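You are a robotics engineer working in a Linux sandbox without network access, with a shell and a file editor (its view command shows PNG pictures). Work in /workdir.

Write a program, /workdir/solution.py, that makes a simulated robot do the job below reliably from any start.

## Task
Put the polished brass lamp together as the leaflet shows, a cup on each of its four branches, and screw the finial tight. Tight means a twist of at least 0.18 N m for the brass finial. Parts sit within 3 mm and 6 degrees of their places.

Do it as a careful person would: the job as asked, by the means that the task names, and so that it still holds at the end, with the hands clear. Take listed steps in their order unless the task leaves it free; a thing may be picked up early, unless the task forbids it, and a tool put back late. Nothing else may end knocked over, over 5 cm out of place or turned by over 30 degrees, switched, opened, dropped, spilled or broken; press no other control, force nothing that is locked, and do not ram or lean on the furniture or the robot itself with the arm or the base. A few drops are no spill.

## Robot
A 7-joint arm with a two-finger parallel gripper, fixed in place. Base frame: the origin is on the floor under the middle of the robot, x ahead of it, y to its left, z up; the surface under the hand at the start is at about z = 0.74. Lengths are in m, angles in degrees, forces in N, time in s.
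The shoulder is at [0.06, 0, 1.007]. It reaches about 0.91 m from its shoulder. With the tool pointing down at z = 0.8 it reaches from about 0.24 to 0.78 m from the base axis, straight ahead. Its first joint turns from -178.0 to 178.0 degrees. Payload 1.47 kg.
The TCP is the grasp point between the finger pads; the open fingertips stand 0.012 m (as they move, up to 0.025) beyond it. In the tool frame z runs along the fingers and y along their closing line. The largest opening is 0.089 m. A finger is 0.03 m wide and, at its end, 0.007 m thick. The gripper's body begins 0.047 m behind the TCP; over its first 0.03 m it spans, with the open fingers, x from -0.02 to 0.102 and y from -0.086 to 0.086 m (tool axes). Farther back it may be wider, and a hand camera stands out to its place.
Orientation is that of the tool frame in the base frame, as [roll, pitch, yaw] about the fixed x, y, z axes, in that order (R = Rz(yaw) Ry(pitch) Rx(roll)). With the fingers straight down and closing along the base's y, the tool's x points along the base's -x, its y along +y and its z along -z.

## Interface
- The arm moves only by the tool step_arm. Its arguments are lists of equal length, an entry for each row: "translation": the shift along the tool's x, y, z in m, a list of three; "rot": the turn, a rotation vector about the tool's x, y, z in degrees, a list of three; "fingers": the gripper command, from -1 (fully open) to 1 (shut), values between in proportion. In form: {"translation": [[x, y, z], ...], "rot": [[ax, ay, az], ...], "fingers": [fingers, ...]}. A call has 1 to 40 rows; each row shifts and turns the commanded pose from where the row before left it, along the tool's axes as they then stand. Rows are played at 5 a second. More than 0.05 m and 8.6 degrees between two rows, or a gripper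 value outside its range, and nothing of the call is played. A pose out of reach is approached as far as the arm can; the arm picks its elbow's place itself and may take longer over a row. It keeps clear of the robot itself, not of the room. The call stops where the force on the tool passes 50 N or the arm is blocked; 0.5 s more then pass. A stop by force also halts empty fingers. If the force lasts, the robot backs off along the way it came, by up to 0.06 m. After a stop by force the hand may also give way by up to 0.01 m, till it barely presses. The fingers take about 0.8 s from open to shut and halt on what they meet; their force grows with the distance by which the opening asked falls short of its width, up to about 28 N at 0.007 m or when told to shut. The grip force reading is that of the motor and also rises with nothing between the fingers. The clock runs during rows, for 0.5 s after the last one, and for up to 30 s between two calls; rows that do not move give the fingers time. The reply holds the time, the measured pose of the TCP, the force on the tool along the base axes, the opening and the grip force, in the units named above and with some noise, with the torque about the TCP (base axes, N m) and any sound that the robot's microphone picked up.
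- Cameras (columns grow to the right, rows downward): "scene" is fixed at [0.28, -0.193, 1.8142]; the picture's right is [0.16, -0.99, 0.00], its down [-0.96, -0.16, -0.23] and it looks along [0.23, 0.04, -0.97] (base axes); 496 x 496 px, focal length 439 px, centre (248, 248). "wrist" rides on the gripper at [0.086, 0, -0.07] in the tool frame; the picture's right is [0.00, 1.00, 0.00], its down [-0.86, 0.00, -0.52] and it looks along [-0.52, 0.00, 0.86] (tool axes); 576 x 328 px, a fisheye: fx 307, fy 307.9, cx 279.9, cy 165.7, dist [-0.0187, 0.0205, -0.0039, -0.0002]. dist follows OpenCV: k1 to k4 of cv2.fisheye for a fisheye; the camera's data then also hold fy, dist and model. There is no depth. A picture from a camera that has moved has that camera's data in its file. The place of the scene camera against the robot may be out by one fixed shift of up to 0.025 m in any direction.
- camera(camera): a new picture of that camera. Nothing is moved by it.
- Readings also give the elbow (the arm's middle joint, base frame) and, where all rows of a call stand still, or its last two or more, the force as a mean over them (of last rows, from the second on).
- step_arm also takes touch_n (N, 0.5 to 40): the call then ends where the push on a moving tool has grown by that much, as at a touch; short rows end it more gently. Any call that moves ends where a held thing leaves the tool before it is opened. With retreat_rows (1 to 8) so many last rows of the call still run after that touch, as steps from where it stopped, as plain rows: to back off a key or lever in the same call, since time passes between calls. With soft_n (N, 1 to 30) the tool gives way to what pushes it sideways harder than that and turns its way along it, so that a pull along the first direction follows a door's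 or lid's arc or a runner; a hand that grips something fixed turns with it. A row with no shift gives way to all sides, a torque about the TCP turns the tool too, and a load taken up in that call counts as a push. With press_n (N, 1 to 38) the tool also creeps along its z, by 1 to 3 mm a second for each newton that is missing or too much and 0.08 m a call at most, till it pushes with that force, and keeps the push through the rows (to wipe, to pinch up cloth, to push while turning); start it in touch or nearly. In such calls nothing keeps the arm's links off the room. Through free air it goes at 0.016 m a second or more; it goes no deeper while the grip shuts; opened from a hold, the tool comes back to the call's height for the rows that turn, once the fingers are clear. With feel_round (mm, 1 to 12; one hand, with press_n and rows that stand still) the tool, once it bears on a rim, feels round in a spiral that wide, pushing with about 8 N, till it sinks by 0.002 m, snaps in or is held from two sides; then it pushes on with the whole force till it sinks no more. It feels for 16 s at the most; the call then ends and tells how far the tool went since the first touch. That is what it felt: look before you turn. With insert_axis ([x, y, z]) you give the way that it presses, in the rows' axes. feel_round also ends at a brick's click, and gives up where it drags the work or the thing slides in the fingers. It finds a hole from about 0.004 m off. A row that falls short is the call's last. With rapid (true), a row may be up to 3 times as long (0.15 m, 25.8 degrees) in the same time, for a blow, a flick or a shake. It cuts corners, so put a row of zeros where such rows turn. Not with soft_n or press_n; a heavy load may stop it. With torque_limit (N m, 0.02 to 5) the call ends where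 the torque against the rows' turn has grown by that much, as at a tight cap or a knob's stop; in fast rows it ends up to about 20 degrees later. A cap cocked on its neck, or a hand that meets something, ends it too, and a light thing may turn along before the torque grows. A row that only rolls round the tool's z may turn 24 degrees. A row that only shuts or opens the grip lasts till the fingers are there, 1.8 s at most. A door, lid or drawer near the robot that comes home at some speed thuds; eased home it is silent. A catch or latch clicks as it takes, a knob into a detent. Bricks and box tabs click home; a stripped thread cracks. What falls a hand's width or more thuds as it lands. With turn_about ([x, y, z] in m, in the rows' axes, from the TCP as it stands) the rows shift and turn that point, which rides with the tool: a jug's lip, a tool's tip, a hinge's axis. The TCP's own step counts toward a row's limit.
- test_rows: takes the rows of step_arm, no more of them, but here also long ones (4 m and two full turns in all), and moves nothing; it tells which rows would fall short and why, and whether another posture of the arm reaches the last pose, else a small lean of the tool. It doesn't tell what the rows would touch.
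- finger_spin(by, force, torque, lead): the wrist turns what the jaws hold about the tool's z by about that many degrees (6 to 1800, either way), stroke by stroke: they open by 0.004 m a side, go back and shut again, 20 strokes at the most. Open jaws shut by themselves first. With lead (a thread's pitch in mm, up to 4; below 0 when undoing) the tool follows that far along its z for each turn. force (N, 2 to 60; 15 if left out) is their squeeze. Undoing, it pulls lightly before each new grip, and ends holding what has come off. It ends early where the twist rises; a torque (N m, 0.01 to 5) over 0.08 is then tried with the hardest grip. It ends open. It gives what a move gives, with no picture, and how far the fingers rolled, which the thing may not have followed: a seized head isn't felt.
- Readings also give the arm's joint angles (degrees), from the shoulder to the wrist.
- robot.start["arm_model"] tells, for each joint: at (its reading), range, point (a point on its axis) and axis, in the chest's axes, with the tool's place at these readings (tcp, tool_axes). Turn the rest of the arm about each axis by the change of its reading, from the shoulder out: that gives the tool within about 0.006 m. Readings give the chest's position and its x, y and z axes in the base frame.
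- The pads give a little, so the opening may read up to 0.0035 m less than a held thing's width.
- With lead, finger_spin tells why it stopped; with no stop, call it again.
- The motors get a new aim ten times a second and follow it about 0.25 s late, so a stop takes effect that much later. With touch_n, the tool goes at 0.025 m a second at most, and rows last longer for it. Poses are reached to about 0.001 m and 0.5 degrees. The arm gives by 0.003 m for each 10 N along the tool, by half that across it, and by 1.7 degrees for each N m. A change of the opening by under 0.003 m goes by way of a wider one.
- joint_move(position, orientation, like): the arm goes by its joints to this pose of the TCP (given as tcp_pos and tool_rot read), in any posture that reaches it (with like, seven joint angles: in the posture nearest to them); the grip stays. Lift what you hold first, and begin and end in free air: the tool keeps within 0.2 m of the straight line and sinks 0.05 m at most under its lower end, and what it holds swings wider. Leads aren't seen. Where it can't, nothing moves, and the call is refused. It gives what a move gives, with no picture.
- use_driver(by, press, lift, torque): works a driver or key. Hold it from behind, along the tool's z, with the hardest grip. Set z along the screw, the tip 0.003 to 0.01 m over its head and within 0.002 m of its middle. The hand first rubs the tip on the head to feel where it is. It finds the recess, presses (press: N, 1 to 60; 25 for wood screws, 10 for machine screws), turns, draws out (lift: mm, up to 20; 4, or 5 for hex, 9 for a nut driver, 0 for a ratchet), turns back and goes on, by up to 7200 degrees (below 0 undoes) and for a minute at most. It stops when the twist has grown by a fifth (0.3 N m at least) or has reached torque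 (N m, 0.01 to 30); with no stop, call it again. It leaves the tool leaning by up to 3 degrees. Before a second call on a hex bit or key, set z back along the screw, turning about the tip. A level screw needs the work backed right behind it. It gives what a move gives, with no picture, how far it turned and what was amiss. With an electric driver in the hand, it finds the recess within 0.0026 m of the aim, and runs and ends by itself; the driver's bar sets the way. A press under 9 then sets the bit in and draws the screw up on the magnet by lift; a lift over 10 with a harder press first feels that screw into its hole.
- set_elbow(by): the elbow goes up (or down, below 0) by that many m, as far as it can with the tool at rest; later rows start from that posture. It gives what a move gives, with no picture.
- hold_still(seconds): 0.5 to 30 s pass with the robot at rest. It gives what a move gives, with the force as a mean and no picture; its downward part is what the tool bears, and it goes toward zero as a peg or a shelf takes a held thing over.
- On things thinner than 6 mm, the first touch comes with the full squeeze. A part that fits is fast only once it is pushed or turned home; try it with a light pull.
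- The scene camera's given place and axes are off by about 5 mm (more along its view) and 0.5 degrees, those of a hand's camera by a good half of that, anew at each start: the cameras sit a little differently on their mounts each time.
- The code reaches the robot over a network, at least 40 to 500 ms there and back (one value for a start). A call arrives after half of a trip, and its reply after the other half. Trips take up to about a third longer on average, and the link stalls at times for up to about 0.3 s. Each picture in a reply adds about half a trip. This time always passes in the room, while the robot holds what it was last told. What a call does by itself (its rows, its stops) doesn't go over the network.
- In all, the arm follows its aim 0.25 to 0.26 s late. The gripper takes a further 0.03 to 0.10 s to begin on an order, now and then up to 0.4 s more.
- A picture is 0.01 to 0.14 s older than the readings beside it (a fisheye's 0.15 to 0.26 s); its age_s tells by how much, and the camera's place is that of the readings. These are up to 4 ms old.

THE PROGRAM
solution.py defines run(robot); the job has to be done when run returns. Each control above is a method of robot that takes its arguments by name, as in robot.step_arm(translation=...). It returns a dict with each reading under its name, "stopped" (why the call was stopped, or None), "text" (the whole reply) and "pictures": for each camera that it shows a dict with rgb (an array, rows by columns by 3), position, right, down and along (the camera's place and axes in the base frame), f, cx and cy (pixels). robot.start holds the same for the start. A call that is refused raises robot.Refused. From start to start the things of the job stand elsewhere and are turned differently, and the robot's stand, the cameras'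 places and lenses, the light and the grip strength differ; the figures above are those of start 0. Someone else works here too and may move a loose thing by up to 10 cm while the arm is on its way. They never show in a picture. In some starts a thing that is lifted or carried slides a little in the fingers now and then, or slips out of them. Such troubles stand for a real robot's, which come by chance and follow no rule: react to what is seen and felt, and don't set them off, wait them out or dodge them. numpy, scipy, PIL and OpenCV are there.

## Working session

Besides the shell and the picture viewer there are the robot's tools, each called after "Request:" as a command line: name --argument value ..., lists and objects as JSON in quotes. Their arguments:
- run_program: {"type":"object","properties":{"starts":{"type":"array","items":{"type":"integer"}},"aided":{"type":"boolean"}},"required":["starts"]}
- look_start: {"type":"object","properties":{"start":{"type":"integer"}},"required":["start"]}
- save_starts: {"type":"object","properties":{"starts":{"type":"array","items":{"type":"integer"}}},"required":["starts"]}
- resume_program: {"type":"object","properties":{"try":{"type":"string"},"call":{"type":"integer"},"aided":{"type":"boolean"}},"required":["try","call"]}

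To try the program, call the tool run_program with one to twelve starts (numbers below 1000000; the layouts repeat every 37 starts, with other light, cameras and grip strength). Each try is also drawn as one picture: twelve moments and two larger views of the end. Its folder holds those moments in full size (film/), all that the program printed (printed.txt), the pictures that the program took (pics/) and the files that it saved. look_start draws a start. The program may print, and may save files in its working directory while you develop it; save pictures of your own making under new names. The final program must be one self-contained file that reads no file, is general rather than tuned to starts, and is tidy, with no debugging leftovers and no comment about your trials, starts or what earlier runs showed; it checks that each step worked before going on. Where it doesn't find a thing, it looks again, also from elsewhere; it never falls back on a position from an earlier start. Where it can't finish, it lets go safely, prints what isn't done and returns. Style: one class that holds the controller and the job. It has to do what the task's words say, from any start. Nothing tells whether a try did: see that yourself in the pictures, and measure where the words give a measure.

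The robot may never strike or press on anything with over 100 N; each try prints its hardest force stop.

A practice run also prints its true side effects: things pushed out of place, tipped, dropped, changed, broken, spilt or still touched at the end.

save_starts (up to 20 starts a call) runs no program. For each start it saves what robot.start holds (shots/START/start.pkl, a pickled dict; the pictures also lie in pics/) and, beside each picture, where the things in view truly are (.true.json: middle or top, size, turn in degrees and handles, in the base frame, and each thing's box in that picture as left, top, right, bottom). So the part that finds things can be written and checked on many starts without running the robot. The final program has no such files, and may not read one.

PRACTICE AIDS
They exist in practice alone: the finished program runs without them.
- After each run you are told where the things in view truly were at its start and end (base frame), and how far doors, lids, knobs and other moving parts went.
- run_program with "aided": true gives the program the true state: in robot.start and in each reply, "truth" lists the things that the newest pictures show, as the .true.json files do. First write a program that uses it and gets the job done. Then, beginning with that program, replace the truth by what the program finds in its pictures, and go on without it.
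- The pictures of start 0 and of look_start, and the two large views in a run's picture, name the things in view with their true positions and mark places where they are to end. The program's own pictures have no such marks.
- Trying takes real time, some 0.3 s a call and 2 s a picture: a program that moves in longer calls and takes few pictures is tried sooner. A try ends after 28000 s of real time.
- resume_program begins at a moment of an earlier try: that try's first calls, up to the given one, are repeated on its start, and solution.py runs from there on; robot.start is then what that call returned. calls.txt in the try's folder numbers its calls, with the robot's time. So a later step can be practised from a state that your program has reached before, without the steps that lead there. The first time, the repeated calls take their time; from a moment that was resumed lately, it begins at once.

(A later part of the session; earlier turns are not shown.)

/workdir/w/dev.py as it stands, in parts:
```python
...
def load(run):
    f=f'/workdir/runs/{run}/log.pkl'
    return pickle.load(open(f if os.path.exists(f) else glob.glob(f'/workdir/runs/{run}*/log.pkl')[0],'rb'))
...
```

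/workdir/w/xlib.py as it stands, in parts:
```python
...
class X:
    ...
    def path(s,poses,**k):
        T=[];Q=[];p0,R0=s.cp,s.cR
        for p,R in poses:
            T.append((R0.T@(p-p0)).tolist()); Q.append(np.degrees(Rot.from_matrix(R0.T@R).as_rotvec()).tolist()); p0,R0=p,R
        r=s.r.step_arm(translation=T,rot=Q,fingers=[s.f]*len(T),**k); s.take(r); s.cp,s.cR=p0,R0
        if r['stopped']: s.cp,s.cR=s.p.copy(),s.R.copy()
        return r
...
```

Request:
run_program --starts '[112,113,114,115,116,117,118,119,120,121,122,123]' --aided false

```text
start 112: the program ran to its end; ended at 1379 s after 682 calls; force stops 0; side effects: none; picture: runs/025_start112/film.png
truly, at the start (base frame, m): lamp foot middle [0.458, -0.054, 0.862], turned -89.0 degrees; vase stem middle [0.56, 0.099, 0.763], turned 55.0 degrees; brass collar middle [0.355, 0.309, 0.748], turned -85.0 degrees; large oil dish middle [0.394, 0.17, 0.753], turned -19.0 degrees; beaded stem middle [0.435, 0.296, 0.759], turned 12.0 degrees; branch ring middle [0.68, 0.229, 0.75], turned 163.0 degrees; slim stem middle [0.264, 0.326, 0.755], turned -116.0 degrees; small oil dish middle [0.306, -0.09, 0.75], turned 23.0 degrees; lamp branch middle [0.605, -0.069, 0.763], turned -115.0 degrees; oil cup middle [0.627, -0.389, 0.754], turned 102.0 degrees; lamp branch middle [0.384, -0.181, 0.763], turned -11.0 degrees; oil cup middle [0.274, -0.303, 0.754], turned -29.0 degrees; lamp branch middle [0.631, -0.282, 0.763], turned 94.0 degrees; oil cup middle [0.354, -0.376, 0.754], turned 177.0 degrees; lamp branch middle [0.485, -0.345, 0.749], turned 13.0 degrees; oil cup middle [0.287, -0.224, 0.754], turned -5.0 degrees
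truly, at the end (base frame, m): lamp foot middle [0.458, -0.055, 0.862], turned -89.0 degrees; vase stem middle [0.458, -0.055, 0.797], turned -7.0 degrees; large oil dish middle [0.458, -0.055, 0.849], turned -9.0 degrees; beaded stem middle [0.458, -0.054, 0.881], turned -67.0 degrees; branch ring middle [0.458, -0.054, 0.91], turned -164.0 degrees; slim stem middle [0.459, -0.054, 0.935], turned -161.0 degrees; small oil dish middle [0.459, -0.055, 0.96], turned -52.0 degrees; lamp branch middle [0.475, -0.113, 0.926], turned -74.0 degrees; oil cup middle [0.364, -0.08, 0.936], turned 119.0 degrees; lamp branch middle [0.441, 0.005, 0.926], turned 106.0 degrees; oil cup middle [0.485, -0.148, 0.936], turned 2.0 degrees; lamp branch middle [0.399, -0.071, 0.926], turned -164.0 degrees; oil cup middle [0.553, -0.027, 0.936], turned -136.0 degrees; lamp branch middle [0.517, -0.037, 0.926], turned 16.0 degrees; oil cup middle [0.431, 0.041, 0.936], turned 12.0 degrees; brass finial middle [0.458, -0.055, 1.0], turned -75.0 degrees
Trouble: the branch does not go on
The lamp is assembled.

start 113: the program ran to its end; ended at 1282 s after 595 calls; force stops 0; side effects: none; picture: runs/025_start113/film.png
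truly, at the start (base frame, m): lamp foot middle [0.487, -0.227, 0.862], turned -86.0 degrees; vase stem middle [0.343, -0.098, 0.763], turned -77.0 degrees; brass collar middle [0.365, 0.166, 0.748], turned -121.0 degrees; large oil dish middle [0.404, 0.024, 0.753], turned -78.0 degrees; beaded stem middle [0.55, -0.015, 0.759], turned -75.0 degrees; branch ring middle [0.6, 0.065, 0.75], turned 104.0 degrees; slim stem middle [0.584, -0.07, 0.755], turned -155.0 degrees; small oil dish middle [0.327, -0.246, 0.75], turned 27.0 degrees; lamp branch middle [0.619, -0.512, 0.763], turned -155.0 degrees; oil cup middle [0.368, -0.382, 0.754], turned -112.0 degrees; lamp branch middle [0.391, -0.454, 0.763], turned -21.0 degrees; oil cup middle [0.489, -0.573, 0.754], turned -78.0 degrees; lamp branch middle [0.634, -0.226, 0.763], turned 83.0 degrees; oil cup middle [0.715, -0.547, 0.754], turned 43.0 degrees; lamp branch middle [0.536, -0.407, 0.76], turned -4.0 degrees; oil cup middle [0.283, -0.431, 0.754], turned 83.0 degrees
truly, at the end (base frame, m): lamp foot middle [0.487, -0.227, 0.862], turned -86.0 degrees; large oil dish middle [0.487, -0.228, 0.849], turned -22.0 degrees; branch ring middle [0.487, -0.226, 0.91], turned -165.0 degrees; small oil dish middle [0.487, -0.228, 0.96], turned -52.0 degrees; lamp branch middle [0.428, -0.242, 0.926], turned -165.0 degrees; oil cup middle [0.512, -0.321, 0.936], turned -98.0 degrees; lamp branch middle [0.471, -0.167, 0.926], turned 105.0 degrees; oil cup middle [0.583, -0.201, 0.936], turned -30.0 degrees; lamp branch middle [0.503, -0.286, 0.926], turned -75.0 degrees; oil cup middle [0.392, -0.252, 0.936], turned -11.0 degrees; lamp branch middle [0.547, -0.21, 0.926], turned 15.0 degrees; oil cup middle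 [0.462, -0.131, 0.936], turned 111.0 degrees; brass finial middle [0.487, -0.227, 1.0], turned 65.0 degrees; branch stand middle [0.54, -0.4, 0.756], turned -90.0 degrees; leaflet middle [0.813, -0.129, 0.873], turned -101.0 degrees
The lamp is assembled.

start 114: the program ran to its end; ended at 1350 s after 634 calls; force stops 0; side effects: none; picture: runs/025_start114/film.png
truly, at the start (base frame, m): lamp foot middle [0.53, 0.0, 0.862], turned -90.0 degrees; vase stem middle [0.322, 0.101, 0.763], turned -42.0 degrees; brass collar middle [0.486, 0.443, 0.748], turned 178.0 degrees; large oil dish middle [0.434, 0.263, 0.753], turned 138.0 degrees; beaded stem middle [0.399, 0.467, 0.759], turned 55.0 degrees; branch ring middle [0.592, 0.297, 0.75], turned 161.0 degrees; slim stem middle [0.619, 0.143, 0.755], turned 178.0 degrees; small oil dish middle [0.374, -0.013, 0.75], turned 146.0 degrees; lamp branch middle [0.576, -0.333, 0.763], turned -87.0 degrees; oil cup middle [0.654, 0.016, 0.754], turned 103.0 degrees; lamp branch middle [0.399, -0.122, 0.748], turned 67.0 degrees; oil cup middle [0.372, -0.268, 0.754], turned -87.0 degrees; lamp branch middle [0.541, -0.205, 0.78], turned -89.0 degrees; oil cup middle [0.33, -0.143, 0.754], turned -76.0 degrees; lamp branch middle [0.652, -0.287, 0.763], turned 8.0 degrees; oil cup middle [0.421, -0.343, 0.754], turned -151.0 degrees
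truly, at the end (base frame, m): lamp foot middle [0.53, 0.0, 0.862], turned -90.0 degrees; large oil dish middle [0.529, 0.001, 0.849], turned 37.0 degrees; branch ring middle [0.53, 0.001, 0.91], turned 49.0 degrees; small oil dish middle [0.529, 0.001, 0.96], turned -157.0 degrees; lamp branch middle [0.57, 0.048, 0.926], turned 49.0 degrees; oil cup middle [0.455, 0.066, 0.936], turned -163.0 degrees; lamp branch middle [0.576, -0.039, 0.926], turned -41.0 degrees; oil cup middle [0.604, -0.063, 0.936], turned -54.0 degrees; lamp branch middle [0.489, -0.045, 0.926], turned -131.0 degrees; oil cup middle [0.465, -0.073, 0.936], turned -41.0 degrees; lamp branch middle [0.483, 0.042, 0.926], turned 139.0 degrees; oil cup middle [0.594, 0.076, 0.936], turned -102.0 degrees; brass finial middle [0.53, 0.0, 1.0], turned 150.0 degrees; leaflet middle [0.816, -0.019, 0.873], turned -94.0 degrees; branch stand middle [0.517, -0.198, 0.756], turned -89.0 degrees
Trouble: the large dish is not where it was seen
The lamp is assembled.

start 115: the program crashed; ended at 1184 s after 549 calls; force stops 0; side effects: none; picture: runs/025_start115/film.png
truly, at the start (base frame, m): lamp foot middle [0.582, 0.259, 0.862], turned 134.0 degrees; vase stem middle [0.425, 0.198, 0.763], turned -102.0 degrees; brass collar middle [0.234, 0.496, 0.748], turned -45.0 degrees; large oil dish middle [0.394, 0.352, 0.753], turned 31.0 degrees; beaded stem middle [0.174, 0.424, 0.759], turned -129.0 degrees; branch ring middle [0.255, 0.293, 0.75], turned -91.0 degrees; slim stem middle [0.466, 0.496, 0.755], turned -99.0 degrees; small oil dish middle [0.5, 0.141, 0.75], turned 32.0 degrees; lamp branch middle [0.41, 0.109, 0.763], turned 122.0 degrees; oil cup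 middle [0.75, -0.04, 0.754], turned -70.0 degrees; lamp branch middle [0.635, -0.109, 0.763], turned -169.0 degrees; oil cup middle [0.543, 0.042, 0.754], turned -163.0 degrees; lamp branch middle [0.812, 0.167, 0.763], turned -66.0 degrees; oil cup middle [0.831, 0.043, 0.754], turned -39.0 degrees; lamp branch middle [0.754, 0.072, 0.773], turned -139.0 degrees; oil cup middle [0.585, -0.042, 0.754], turned -114.0 degrees
truly, at the end (base frame, m): lamp foot middle [0.582, 0.271, 0.862], turned 137.0 degrees; large oil dish middle [0.582, 0.271, 0.849], turned -95.0 degrees; branch ring middle [0.581, 0.272, 0.91], turned 7.0 degrees; small oil dish middle [0.582, 0.272, 0.96], turned 118.0 degrees; lamp branch middle [0.642, 0.279, 0.926], turned 7.0 degrees; oil cup middle [0.75, -0.04, 0.754], turned -70.0 degrees; lamp branch middle [0.24, 0.371, 0.748], turned 93.0 degrees; oil cup middle [0.543, 0.042, 0.754], turned -163.0 degrees; lamp branch middle [0.52, 0.264, 0.926], turned -173.0 degrees; oil cup middle [0.831, 0.043, 0.754], turned -39.0 degrees; lamp branch middle [0.588, 0.211, 0.926], turned -83.0 degrees; oil cup middle [0.585, -0.042, 0.754], turned -114.0 degrees; brass finial middle [0.582, 0.271, 1.0], turned 146.0 degrees; leaflet middle [0.701, 0.511, 0.873], turned -38.0 degrees; branch stand middle [0.711, 0.116, 0.756], turned -59.0 degrees
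Trouble: the branch is not in the fingers as planned
Trouble: the branch has slipped out of the fingers
Traceback (most recent call last):
  File "solution.py", line 1740, in run
    LampJob(robot).run()
    ~~~~~~~~~~~~~~~~~~^^
  File "solution.py", line 1726, in run
    self.mount_part(missing[0])
    ~~~~~~~~~~~~~~~^^^^^^^^^^^^
  File "solution.py", line 1667, in mount_part
    if not any(way(part) for way, part in ways):
           ~~~^^^^^^^^^^^^^^^^^^^^^^^^^^^^^^^^^
  File "solution.py", line 1667, in <genexpr>
    if not any(way(part) for way, part in ways):
               ~~~^^^^^^
  File "solution.py", line 1605, in relocate
    world, now = self.world(part, lamp_to_come(self.lamp, 'cup')), nearest_rest(part.kind, part.pose)
                                  ~~~~~~~~~~~~^^^^^^^^^^^^^^^^^^
  File "solution.py", line 1097, in lamp_to_come
    goal = lamp_goals(parts, step)[0]
           ~~~~~~~~~~~~~~~~~~~~~~~^^^
IndexError: list index out of range

start 116: the program ran to its end; ended at 1321 s after 619 calls; force stops 0; side effects: none; picture: runs/025_start116/film.png
truly, at the start (base frame, m): lamp foot middle [0.601, -0.017, 0.862], turned 162.0 degrees; vase stem middle [0.31, -0.129, 0.763], turned 9.0 degrees; brass collar middle [0.409, 0.292, 0.748], turned 69.0 degrees; large oil dish middle [0.576, 0.31, 0.753], turned -83.0 degrees; beaded stem middle [0.438, 0.385, 0.759], turned 64.0 degrees; branch ring middle [0.319, 0.18, 0.75], turned 86.0 degrees; slim stem middle [0.32, 0.118, 0.755], turned 168.0 degrees; small oil dish middle [0.362, 0.005, 0.75], turned -91.0 degrees; lamp branch middle [0.333, -0.247, 0.763], turned 141.0 degrees; oil cup middle [0.529, -0.442, 0.754], turned -102.0 degrees; lamp branch middle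 [0.448, -0.077, 0.763], turned 64.0 degrees; oil cup middle [0.386, -0.166, 0.754], turned -74.0 degrees; lamp branch middle [0.649, -0.362, 0.763], turned 0.0 degrees; oil cup middle [0.352, -0.341, 0.754], turned -176.0 degrees; lamp branch middle [0.424, 0.134, 0.763], turned 125.0 degrees; oil cup middle [0.486, -0.317, 0.754], turned 29.0 degrees
truly, at the end (base frame, m): lamp foot middle [0.601, -0.016, 0.862], turned 162.0 degrees; large oil dish middle [0.601, -0.015, 0.849], turned 157.0 degrees; branch ring middle [0.601, -0.015, 0.91], turned -41.0 degrees; small oil dish middle [0.6, -0.015, 0.96], turned -92.0 degrees; lamp branch middle [0.561, -0.062, 0.926], turned -131.0 degrees; oil cup middle [0.526, 0.049, 0.936], turned -54.0 degrees; lamp branch middle [0.641, 0.032, 0.926], turned 49.0 degrees; oil cup middle [0.675, -0.079, 0.936], turned -56.0 degrees; lamp branch middle [0.647, -0.055, 0.926], turned -41.0 degrees; oil cup middle [0.665, 0.06, 0.936], turned -124.0 degrees; lamp branch middle [0.554, 0.025, 0.926], turned 139.0 degrees; oil cup middle [0.537, -0.089, 0.936], turned 63.0 degrees; brass finial middle [0.601, -0.016, 1.0], turned -175.0 degrees; leaflet middle [0.845, 0.041, 0.873], turned -90.0 degrees; branch stand middle [0.54, -0.2, 0.756], turned -90.0 degrees
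Trouble: the cup is not where it was seen
The lamp is assembled.

start 117: the program ran to its end; ended at 1408 s after 631 calls; force stops 0; side effects: none; picture: runs/025_start117/film.png
truly, at the start (base frame, m): lamp foot middle [0.51, -0.044, 0.862], turned 82.0 degrees; vase stem middle [0.382, -0.262, 0.763], turned 145.0 degrees; brass collar middle [0.614, 0.386, 0.748], turned -85.0 degrees; large oil dish middle [0.42, 0.253, 0.753], turned 12.0 degrees; beaded stem middle [0.594, 0.082, 0.759], turned 27.0 degrees; branch ring middle [0.682, 0.217, 0.75], turned 19.0 degrees; slim stem middle [0.65, 0.057, 0.755], turned 154.0 degrees; small oil dish middle [0.352, 0.046, 0.75], turned 71.0 degrees; lamp branch middle [0.315, -0.247, 0.763], turned -95.0 degrees; oil cup middle [0.605, -0.426, 0.754], turned -92.0 degrees; lamp branch middle [0.677, -0.179, 0.763], turned 81.0 degrees; oil cup middle [0.401, -0.424, 0.754], turned -29.0 degrees; lamp branch middle [0.655, -0.044, 0.763], turned -89.0 degrees; oil cup middle [0.385, -0.189, 0.754], turned -92.0 degrees; lamp branch middle [0.621, -0.327, 0.748], turned 133.0 degrees; oil cup middle [0.327, -0.118, 0.754], turned 130.0 degrees
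truly, at the end (base frame, m): lamp foot middle [0.51, -0.044, 0.862], turned 82.0 degrees; large oil dish middle [0.51, -0.044, 0.849], turned -21.0 degrees; small oil dish middle [0.511, -0.044, 0.96], turned 40.0 degrees; lamp branch middle [0.454, -0.07, 0.926], turned -155.0 degrees; oil cup middle [0.599, -0.002, 0.936], turned -50.0 degrees; lamp branch middle [0.484, 0.011, 0.926], turned 115.0 degrees; oil cup middle [0.552, -0.134, 0.936], turned -5.0 degrees; lamp branch middle [0.565, -0.018, 0.926], turned 25.0 degrees; oil cup middle [0.42, -0.086, 0.936], turned -82.0 degrees; lamp branch middle [0.536, -0.1, 0.926], turned -65.0 degrees; oil cup middle [0.468, 0.045, 0.936], turned 125.0 degrees; brass finial middle [0.51, -0.044, 1.0], turned 149.0 degrees; branch stand middle [0.544, -0.22, 0.756], turned -91.0 degrees; leaflet middle [0.819, -0.082, 0.873], turned -93.0 degrees
Trouble: no finial is to be seen
The lamp is assembled.

start 118: the program ran to its end; ended at 1488 s after 783 calls; force stops 0; side effects: none; picture: runs/025_start118/film.png
truly, at the start (base frame, m): lamp foot middle [0.497, 0.297, 0.862], turned 133.0 degrees; vase stem middle [0.37, 0.364, 0.763], turned 67.0 degrees; brass collar middle [0.152, 0.495, 0.748], turned -76.0 degrees; large oil dish middle [0.198, 0.339, 0.753], turned -18.0 degrees; beaded stem middle [0.252, 0.466, 0.759], turned 118.0 degrees; branch ring middle [0.395, 0.549, 0.75], turned 65.0 degrees; slim stem middle [0.478, 0.541, 0.755], turned 141.0 degrees; small oil dish middle [0.381, 0.185, 0.75], turned 4.0 degrees; lamp branch middle [0.633, 0.121, 0.773], turned -136.0 degrees; oil cup middle [0.721, 0.065, 0.754], turned -1.0 degrees; lamp branch middle [0.784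, 0.237, 0.748], turned 155.0 degrees; oil cup middle [0.499, 0.075, 0.754], turned -102.0 degrees; lamp branch middle [0.833, 0.022, 0.763], turned -30.0 degrees; oil cup middle [0.643, -0.015, 0.754], turned -60.0 degrees; lamp branch middle [0.667, 0.296, 0.763], turned -141.0 degrees; oil cup middle [0.544, -0.035, 0.754], turned -22.0 degrees
truly, at the end (base frame, m): lamp foot middle [0.497, 0.297, 0.862], turned 133.0 degrees; large oil dish middle [0.497, 0.296, 0.849], turned 39.0 degrees; branch ring middle [0.496, 0.297, 0.91], turned -7.0 degrees; small oil dish middle [0.497, 0.297, 0.96], turned 53.0 degrees; lamp branch middle [0.557, 0.29, 0.926], turned -7.0 degrees; oil cup middle [0.398, 0.309, 0.936], turned 36.0 degrees; lamp branch middle [0.503, 0.358, 0.926], turned 83.0 degrees; oil cup middle [0.593, 0.285, 0.936], turned -93.0 degrees; lamp branch middle [0.435, 0.304, 0.926], turned 173.0 degrees; oil cup middle [0.485, 0.199, 0.936], turned -21.0 degrees; lamp branch middle [0.489, 0.236, 0.926], turned -97.0 degrees; oil cup middle [0.507, 0.395, 0.936], turned 17.0 degrees; brass finial middle [0.497, 0.297, 1.0], turned 90.0 degrees; branch stand middle [0.665, 0.17, 0.756], turned -45.0 degrees; leaflet middle [0.785, 0.469, 0.873], turned -48.0 degrees
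Trouble: the branch ring has slipped out of the fingers
Trouble: the finial has slipped out of the fingers
Trouble: the finial has slipped out of the fingers
Trouble: stopped in row 1: the arm was blocked (arm near the robot's body); the commanded pose is now the measured one
The lamp is assembled.

start 119: the program ran to its end; ended at 1199 s after 587 calls; force stops 0; side effects: none; picture: runs/025_start119/film.png
truly, at the start (base frame, m): lamp foot middle [0.61, 0.015, 0.862], turned 180.0 degrees; vase stem middle [0.573, 0.228, 0.763], turned -10.0 degrees; brass collar middle [0.355, 0.346, 0.748], turned -170.0 degrees; large oil dish middle [0.437, 0.206, 0.753], turned 18.0 degrees; beaded stem middle [0.43, 0.509, 0.759], turned 162.0 degrees; branch ring middle [0.452, 0.408, 0.75], turned -178.0 degrees; slim stem middle [0.68, 0.302, 0.755], turned 8.0 degrees; small oil dish middle [0.456, 0.051, 0.75], turned -67.0 degrees; lamp branch middle [0.605, -0.307, 0.763], turned 177.0 degrees; oil cup middle [0.319, -0.185, 0.754], turned 81.0 degrees; lamp branch middle [0.285, -0.052, 0.763], turned -88.0 degrees; oil cup middle [0.516, -0.415, 0.754], turned 145.0 degrees; lamp branch middle [0.682, -0.182, 0.763], turned 84.0 degrees; oil cup middle [0.419, -0.331, 0.754], turned -39.0 degrees; lamp branch middle [0.596, 0.124, 0.763], turned -3.0 degrees; oil cup middle [0.691, -0.405, 0.754], turned 78.0 degrees
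truly, at the end (base frame, m): lamp foot middle [0.611, 0.016, 0.862], turned -180.0 degrees; large oil dish middle [0.611, 0.017, 0.849], turned -127.0 degrees; branch ring middle [0.611, 0.015, 0.91], turned -138.0 degrees; small oil dish middle [0.612, 0.016, 0.96], turned -127.0 degrees; lamp branch middle [0.566, -0.026, 0.926], turned -138.0 degrees; oil cup middle [0.684, 0.081, 0.936], turned 122.0 degrees; lamp branch middle [0.653, -0.031, 0.926], turned -48.0 degrees; oil cup middle [0.545, 0.088, 0.936], turned -171.0 degrees; lamp branch middle [0.657, 0.056, 0.926], turned 42.0 degrees; oil cup middle [0.677, -0.058, 0.936], turned 4.0 degrees; lamp branch middle [0.57, 0.061, 0.926], turned 132.0 degrees; oil cup middle [0.538, -0.051, 0.936], turned 104.0 degrees; brass finial middle [0.611, 0.016, 1.0], turned 76.0 degrees; leaflet middle [0.825, 0.108, 0.873], turned -91.0 degrees; branch stand middle [0.54, -0.2, 0.756], turned -90.0 degrees
The lamp is assembled.

start 120: the program ran to its end; ended at 1380 s after 644 calls; force stops 0; side effects: none; picture: runs/025_start120/film.png
truly, at the start (base frame, m): lamp foot middle [0.462, -0.024, 0.862], turned 3.0 degrees; vase stem middle [0.33, 0.159, 0.763], turned -73.0 degrees; brass collar middle [0.57, 0.285, 0.748], turned 152.0 degrees; large oil dish middle [0.351, 0.317, 0.753], turned -69.0 degrees; beaded stem middle [0.621, 0.062, 0.759], turned -116.0 degrees; branch ring middle [0.515, 0.158, 0.75], turned -30.0 degrees; slim stem middle [0.651, -0.184, 0.755], turned -4.0 degrees; small oil dish middle [0.284, -0.216, 0.75], turned 159.0 degrees; lamp branch middle [0.312, -0.046, 0.763], turned 60.0 degrees; oil cup middle [0.688, -0.365, 0.754], turned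 71.0 degrees; lamp branch middle [0.481, -0.313, 0.776], turned 80.0 degrees; oil cup middle [0.33, -0.499, 0.754], turned 28.0 degrees; lamp branch middle [0.607, -0.062, 0.763], turned 58.0 degrees; oil cup middle [0.312, -0.416, 0.754], turned 175.0 degrees; lamp branch middle [0.504, -0.419, 0.763], turned 100.0 degrees; oil cup middle [0.404, -0.441, 0.754], turned -96.0 degrees
truly, at the end (base frame, m): lamp foot middle [0.461, -0.024, 0.862], turned 3.0 degrees; large oil dish middle [0.461, -0.024, 0.849], turned -67.0 degrees; small oil dish middle [0.462, -0.024, 0.96], turned 169.0 degrees; lamp branch middle [0.421, -0.071, 0.926], turned -130.0 degrees; oil cup middle [0.535, -0.088, 0.936], turned 93.0 degrees; lamp branch middle [0.501, 0.022, 0.926], turned 50.0 degrees; oil cup middle [0.386, 0.039, 0.936], turned 91.0 degrees; lamp branch middle [0.414, 0.015, 0.926], turned 140.0 degrees; oil cup middle [0.397, -0.1, 0.936], turned -128.0 degrees; lamp branch middle [0.508, -0.065, 0.926], turned -40.0 degrees; oil cup middle [0.524, 0.051, 0.936], turned -40.0 degrees; brass finial middle [0.461, -0.024, 1.0], turned -101.0 degrees; leaflet middle [0.805, -0.094, 0.873], turned -89.0 degrees; branch stand middle [0.522, -0.292, 0.756], turned -92.0 degrees
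Trouble: the vase stem is not where it was seen
Trouble: the small dish has slipped out of the fingers
The lamp is assembled.

start 121: the program ran to its end; ended at 1424 s after 684 calls; force stops 0; side effects: none; picture: runs/025_start121/film.png
truly, at the start (base frame, m): lamp foot middle [0.472, 0.515, 0.862], turned 40.0 degrees; vase stem middle [0.092, 0.596, 0.763], turned 23.0 degrees; brass collar middle [0.15, 0.646, 0.748], turned -133.0 degrees; large oil dish middle [0.268, 0.572, 0.753], turned 121.0 degrees; beaded stem middle [0.125, 0.508, 0.759], turned -22.0 degrees; branch ring middle [0.332, 0.703, 0.75], turned -91.0 degrees; slim stem middle [0.218, 0.382, 0.755], turned -179.0 degrees; small oil dish middle [0.324, 0.43, 0.75], turned -44.0 degrees; lamp branch middle [0.403, 0.189, 0.763], turned -152.0 degrees; oil cup middle [0.68, 0.216, 0.754], turned -76.0 degrees; lamp branch middle [0.526, 0.397, 0.748], turned -154.0 degrees; oil cup middle [0.46, 0.264, 0.754], turned 122.0 degrees; lamp branch middle [0.787, 0.217, 0.763], turned 21.0 degrees; oil cup middle [0.719, 0.111, 0.754], turned 138.0 degrees; lamp branch middle [0.751, 0.34, 0.748], turned -112.0 degrees; oil cup middle [0.622, 0.064, 0.754], turned 98.0 degrees
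truly, at the end (base frame, m): lamp foot middle [0.472, 0.515, 0.862], turned 40.0 degrees; large oil dish middle [0.472, 0.515, 0.849], turned 142.0 degrees; branch ring middle [0.471, 0.515, 0.91], turned -93.0 degrees; small oil dish middle [0.472, 0.515, 0.96], turned 142.0 degrees; lamp branch middle [0.468, 0.454, 0.926], turned -93.0 degrees; oil cup middle [0.373, 0.52, 0.936], turned -49.0 degrees; lamp branch middle [0.475, 0.577, 0.926], turned 87.0 degrees; oil cup middle [0.477, 0.614, 0.936], turned 28.0 degrees; lamp branch middle [0.41, 0.518, 0.926], turned 177.0 degrees; oil cup middle [0.466, 0.417, 0.936], turned 165.0 degrees; lamp branch middle [0.532, 0.512, 0.926], turned -3.0 degrees; oil cup middle [0.57, 0.51, 0.936], turned 110.0 degrees; brass finial middle [0.472, 0.515, 1.0], turned -61.0 degrees; branch stand middle [0.602, 0.324, 0.756], turned -50.0 degrees; leaflet middle [0.724, 0.599, 0.873], turned -46.0 degrees
Trouble: the large dish is not where it was seen
The lamp is assembled.

start 122: the program ran to its end; ended at 2623 s after 1090 calls; force stops 0; side effects: lp cup1 on the floor; picture: runs/025_start122/film.png
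truly, at the start (base frame, m): lamp foot middle [0.389, -0.158, 0.862], turned -177.0 degrees; vase stem middle [0.342, -0.284, 0.763], turned -130.0 degrees; brass collar middle [0.397, 0.256, 0.748], turned 58.0 degrees; large oil dish middle [0.369, 0.076, 0.753], turned 94.0 degrees; beaded stem middle [0.587, -0.172, 0.759], turned -84.0 degrees; branch ring middle [0.626, 0.198, 0.75], turned 82.0 degrees; slim stem middle [0.532, -0.054, 0.755], turned -159.0 degrees; small oil dish middle [0.58, 0.026, 0.75], turned 94.0 degrees; lamp branch middle [0.621, -0.54, 0.763], turned -5.0 degrees; oil cup middle [0.395, -0.42, 0.754], turned -2.0 degrees; lamp branch middle [0.655, -0.219, 0.763], turned 117.0 degrees; oil cup middle [0.317, -0.47, 0.754], turned 1.0 degrees; lamp branch middle [0.645, -0.39, 0.77], turned -174.0 degrees; oil cup middle [0.499, -0.605, 0.754], turned -121.0 degrees; lamp branch middle [0.5, -0.368, 0.779], turned -49.0 degrees; oil cup middle [0.73, -0.443, 0.754], turned -86.0 degrees
truly, at the end (base frame, m): lamp foot middle [0.389, -0.158, 0.862], turned -177.0 degrees; large oil dish middle [0.388, -0.158, 0.849], turned 82.0 degrees; branch ring middle [0.39, -0.158, 0.91], turned 21.0 degrees; small oil dish middle [0.39, -0.158, 0.96], turned 64.0 degrees; lamp branch middle [0.368, -0.101, 0.926], turned 111.0 degrees; oil cup middle [0.482, -0.122, 0.936], turned 35.0 degrees; lamp branch middle [0.333, -0.181, 0.926], turned -159.0 degrees; lamp branch middle [0.447, -0.136, 0.926], turned 21.0 degrees; oil cup middle [0.425, -0.25, 0.936], turned -91.0 degrees; lamp branch middle [0.412, -0.215, 0.926], turned -69.0 degrees; oil cup middle [0.354, -0.066, 0.936], turned -98.0 degrees; brass finial middle [0.389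, -0.158, 1.0], turned 101.0 degrees; branch stand middle [0.569, -0.347, 0.756], turned -88.0 degrees
Trouble: the cup has slipped out of the fingers
Trouble: the cup has slipped out of the fingers
Trouble: the cup has slipped out of the fingers
Trouble: the cup has slipped out of the fingers
Trouble: no cup is to be seen
Trouble: no cup is to be seen
Trouble: no cup is to be seen
Trouble: no cup is to be seen
Trouble: no cup is to be seen
Trouble: no cup is to be seen
Trouble: no cup is to be seen
Not done: cup not on the lamp

start 123: the program ran to its end; ended at 1236 s after 612 calls; force stops 0; side effects: none; picture: runs/025_start123/film.png
truly, at the start (base frame, m): lamp foot middle [0.582, -0.089, 0.862], turned 150.0 degrees; vase stem middle [0.414, -0.136, 0.763], turned 21.0 degrees; brass collar middle [0.464, 0.32, 0.748], turned 15.0 degrees; large oil dish middle [0.493, 0.124, 0.753], turned -14.0 degrees; beaded stem middle [0.329, 0.096, 0.759], turned -83.0 degrees; branch ring middle [0.574, 0.291, 0.75], turned -17.0 degrees; slim stem middle [0.408, 0.0, 0.755], turned -43.0 degrees; small oil dish middle [0.327, -0.124, 0.75], turned 177.0 degrees; lamp branch middle [0.479, -0.261, 0.763], turned -110.0 degrees; oil cup middle [0.545, -0.45, 0.754], turned 17.0 degrees; lamp branch middle [0.459, -0.514, 0.763], turned -44.0 degrees; oil cup middle [0.319, -0.262, 0.754], turned 103.0 degrees; lamp branch middle [0.361, -0.449, 0.763], turned -42.0 degrees; oil cup middle [0.697, -0.513, 0.754], turned 168.0 degrees; lamp branch middle [0.564, -0.35, 0.773], turned -180.0 degrees; oil cup middle [0.676, -0.432, 0.754], turned 24.0 degrees
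truly, at the end (base frame, m): lamp foot middle [0.582, -0.088, 0.862], turned 150.0 degrees; large oil dish middle [0.582, -0.088, 0.849], turned -113.0 degrees; branch ring middle [0.583, -0.089, 0.91], turned 31.0 degrees; small oil dish middle [0.582, -0.088, 0.96], turned -172.0 degrees; lamp branch middle [0.615, -0.141, 0.926], turned -59.0 degrees; oil cup middle [0.634, -0.173, 0.936], turned 49.0 degrees; lamp branch middle [0.531, -0.121, 0.926], turned -149.0 degrees; oil cup middle [0.668, -0.038, 0.936], turned 150.0 degrees; lamp branch middle [0.552, -0.036, 0.926], turned 121.0 degrees; oil cup middle [0.533, -0.005, 0.936], turned 169.0 degrees; lamp branch middle [0.636, -0.057, 0.926], turned 31.0 degrees; oil cup middle [0.499, -0.14, 0.936], turned 39.0 degrees; brass finial middle [0.582, -0.088, 1.0], turned 19.0 degrees; leaflet middle [0.835, -0.009, 0.873], turned -84.0 degrees; branch stand middle [0.593, -0.295, 0.756], turned -83.0 degrees
The lamp is assembled.
```

View /workdir/runs/025_start115/film.png

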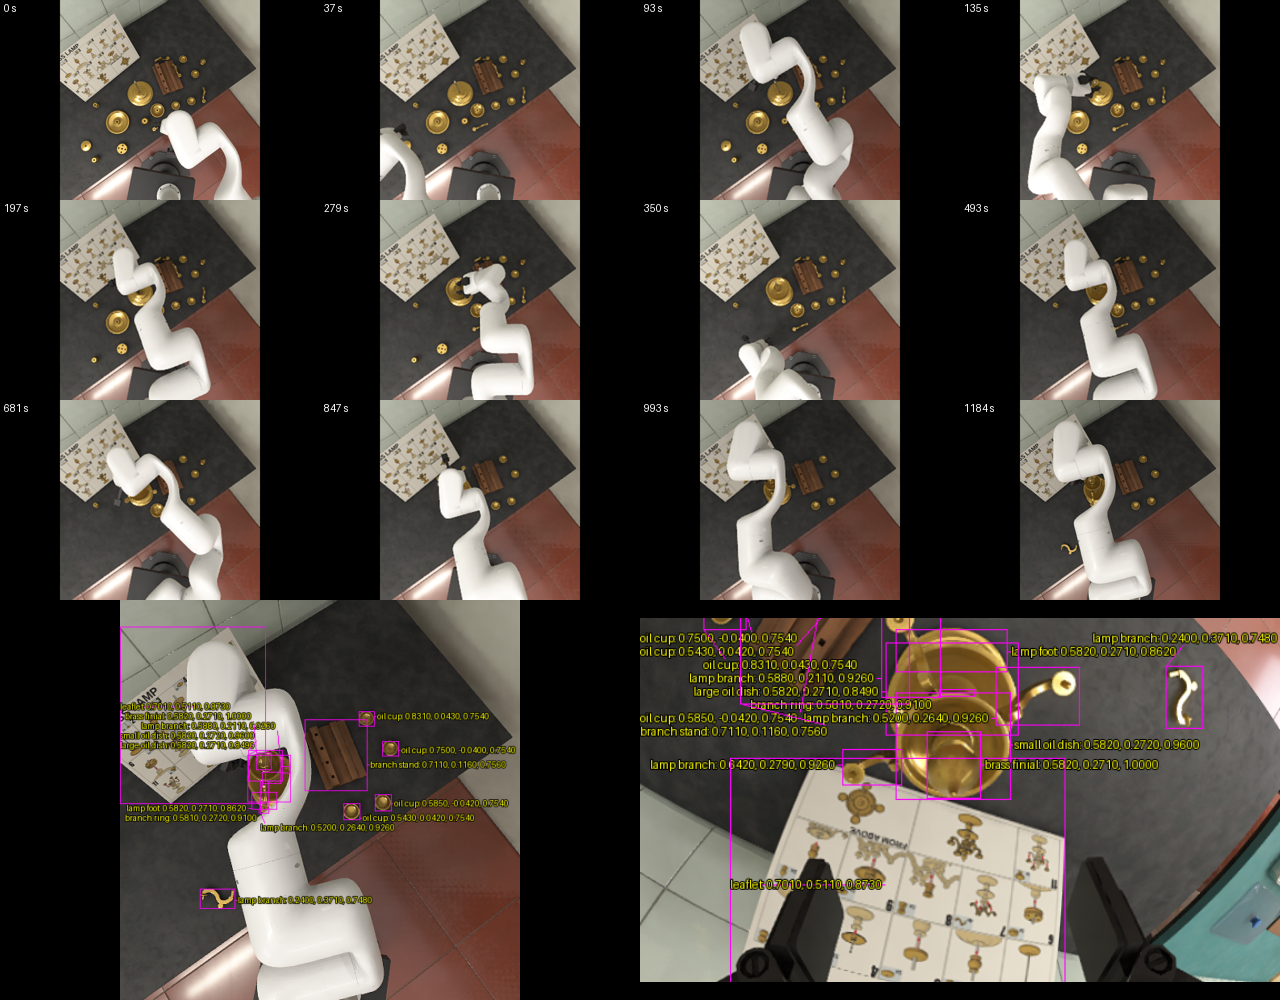

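```bash
cd /workdir; cp -r w/src w/src_025; ls runs/025_start115 runs/025_start115/pics | head -30; ls runs/025_start115/pics | wc -l; head -c 1500 runs/025_start115/calls.txt; cat runs/025_start115/pics/$(ls runs/025_start115/pics | grep json | tail -1)
```

```text
runs/025_start115:
calls.txt
film
film.png
pics
printed.txt
solution.py

runs/025_start115/pics:
000_scene.json
000_scene.png
000_wrist.json
000_wrist.png
005_wrist.json
005_wrist.png
007_wrist.json
007_wrist.png
010_wrist.json
010_wrist.png
012_wrist.json
012_wrist.png
015_wrist.json
015_wrist.png
017_wrist.json
017_wrist.png
020_wrist.json
020_wrist.png
022_wrist.json
022_wrist.png
025_wrist.json
288
1 1.2 s step_arm
2 4.8 s joint_move
3 7.4 s step_arm
4 7.9 s camera
5 10.6 s step_arm
6 11.1 s camera
7 13.7 s step_arm
8 14.2 s camera
9 16.7 s step_arm
10 17.2 s camera
11 19.9 s step_arm
12 20.4 s camera
13 23.0 s step_arm
14 23.6 s camera
15 26.4 s step_arm
16 27.0 s camera
17 29.0 s step_arm
18 29.5 s camera
19 31.6 s step_arm
20 32.2 s camera
21 34.4 s step_arm
22 35.0 s camera
23 37.2 s step_arm
24 37.7 s camera
25 39.9 s step_arm
26 40.5 s camera
27 42.9 s step_arm
28 43.4 s camera
29 45.7 s step_arm
30 46.2 s camera
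31 48.2 s step_arm
32 48.7 s camera
33 51.0 s step_arm
34 51.5 s camera
35 53.7 s step_arm
36 54.2 s camera
37 56.2 s step_arm
38 56.7 s camera
39 62.7 s step_arm
40 63.2 s camera
41 66.6 s step_arm
42 67.1 s camera
43 70.5 s step_arm
44 71.0 s camera
45 74.5 s step_arm
46 75.0 s camera
47 93.2 s step_arm
48 100.0 s step_arm
49 100.5 s camera
50 103.7 s step_arm
51 104.2 s camera
52 105.3 s step_arm
53 106.3 s step_arm
54 107.2 s step_arm
55 108.2 s step_arm
56 110.0 s step_arm
57 112.3 s step_arm
58 112.8 s camera
59 119.0 s step_arm
60 119.5 s camera
61 120.6 s step_arm
62 122.1 s step_arm
63 122.6 s camera
64 123.7 s step_arm
65 124.7 s step_arm
66 125.6 s step_arm
67 127.5 s step_arm
68 129.4 s step_arm
69 131.2 s step_arm
70 134.6 s step_arm
71 136.8 s step_arm
72 138.9 s step_arm
73 140.8 s step_arm
74 142.7 s step_arm
75 144.5 s step_arm
76 145.8 s step_arm
77 147.2 s step_arm
78 148.3 s step_arm
79 149.6 s step_arm
80 150.1 s camera
81 153.6 s ste{"position": [0.5554, 0.1896, 1.1809], "right": [-0.9527, 0.3039, -0.0014], "down": [0.2598, 0.8168, 0.5151], "along": [0.1577, 0.4904, -0.8572], "f": 307.0, "cx": 279.9, "cy": 165.7, "fy": 307.9, "dist": [-0.0187, 0.0205, -0.0039, -0.0002], "model": "fisheye", "age_s": 0.202}
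```

```bash
cd /workdir; cat > w/sheet.py <<'E'
import sys,glob,json,os,cv2,numpy as np
run=sys.argv[1]; a,b=int(sys.argv[2]),int(sys.argv[3]); cols=int(sys.argv[4]) if len(sys.argv)>4 else 4
fs=[f for f in sorted(glob.glob(f'/workdir/runs/{run}/pics/*_wrist.png'),key=lambda f:int(os.path.basename(f).split('_')[0])) if a<=int(os.path.basename(f).split('_')[0])<=b]
if len(sys.argv)>5: fs=fs[::int(sys.argv[5])]
W=1600//cols; H=W*328//576
ims=[]
for f in fs:
    im=cv2.resize(cv2.imread(f),(W,H),interpolation=cv2.INTER_AREA); cv2.putText(im,os.path.basename(f).split('_')[0],(4,18),0,0.6,(0,255,255),2); ims.append(im)
while len(ims)%cols: ims.append(0*ims[0])
cv2.imwrite('/workdir/w/m0.png',np.vstack([np.hstack(ims[i:i+cols]) for i in range(0,len(ims),cols)])); print(len(fs))
E
cat > w/piclist.py <<'E'
import sys,glob,json,os
run=sys.argv[1]; a,b=int(sys.argv[2]),int(sys.argv[3])
T={int(l.split()[0]):l.split()[1] for l in open(f'/workdir/runs/{run}/calls.txt')}
out=[]
for f in sorted(glob.glob(f'/workdir/runs/{run}/pics/*_wrist.json'),key=lambda f:int(os.path.basename(f).split('_')[0])):
    n=int(os.path.basename(f).split('_')[0])
    if a<=n<=b: j=json.load(open(f)); out.append(f"{n}@{float(T.get(n-1,0)):.0f}:"+','.join(f'{x*100:.0f}' for x in j['position']))
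print('  '.join(out))
E
python w/piclist.py 025_start115 200 600; grep -v "step_arm\|camera" runs/025_start115/calls.txt | tr '\n' ';'
```

```text
201@371:53,34,108  217@406:51,38,92  220@409:30,37,90  223@412:30,37,84  229@424:30,37,92  231@427:52,32,110  235@430:52,32,108  249@453:48,36,94  253@473:68,1,90  255@476:69,2,86  263@484:69,2,93  265@493:55,13,108  268@497:55,13,104  281@529:56,18,118  283@533:66,23,118  285@543:61,34,118  287@548:50,29,118  292@554:73,-9,90  294@556:74,-9,87  301@572:74,-9,94  304@575:58,20,108  307@579:57,21,104  318@601:55,18,118  320@611:66,23,118  322@618:61,34,118  324@621:50,28,118  328@625:37,17,90  330@628:37,17,86  337@644:37,17,94  339@647:70,23,109  342@651:70,24,106  355@673:55,18,118  357@682:66,23,118  359@685:61,34,118  361@687:50,29,118  365@692:86,16,93  367@694:86,17,90  374@705:87,17,98  377@710:36,37,93  389@738:41,32,90  391@741:41,32,87  398@752:41,32,94  402@758:46,28,110  405@762:46,28,105  418@782:50,29,118  420@789:61,34,118  422@790:66,23,118  424@793:56,18,118  428@797:55,52,90  430@800:55,52,86  437@813:55,52,94  439@816:67,23,112  442@819:67,24,111  454@841:67,24,108  457@846:56,11,92  459@848:56,10,86  466@862:56,10,94  468@866:64,29,112  471@883:64,29,111  482@903:64,29,111  485@908:87,-8,93  487@912:89,-8,88  494@923:89,-8,96  496@926:63,28,114  499@929:63,29,112  511@946:50,28,118  513@949:61,34,118  515@952:66,23,118  517@954:55,18,118  520@960:66,35,106  522@964:67,35,103  530@981:64,36,104  532@999:32,43,90  541@1165:-14,51,116  543@1171:9,54,116  545@1175:31,48,116  547@1179:49,34,116  549@1183:59,13,116  551@0:60,-10,116  553@0:51,-31,116  555@0:34,-47,116  558@0:34,-47,119  560@0:51,-31,119  562@0:59,-10,119  564@0:59,13,119  566@0:49,34,119  568@0:31,48,119  570@0:9,55,119  572@0:-14,51,118  575@0:50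,29,118  577@0:61,35,118  579@0:66,24,118  581@0:56,19,118  585@0:66,31,110  598@0:50,30,118  600@0:61,35,118
2 4.8 s joint_move;82 155.1 s set_elbow;84 159.9 s joint_move;354 672.8 s set_elbow;370 700.3 s set_elbow;488 914.8 s joint_move;537 1067.3 s finger_spin;538 1129.7 s finger_spin;539 1163.9 s finger_spin;
```

```bash
cd /workdir; python w/sheet.py 025_start115 364 425 4; cp w/m0.png w/m1.png; python w/sheet.py 025_start115 505 540 3
```

```text
13
8
```

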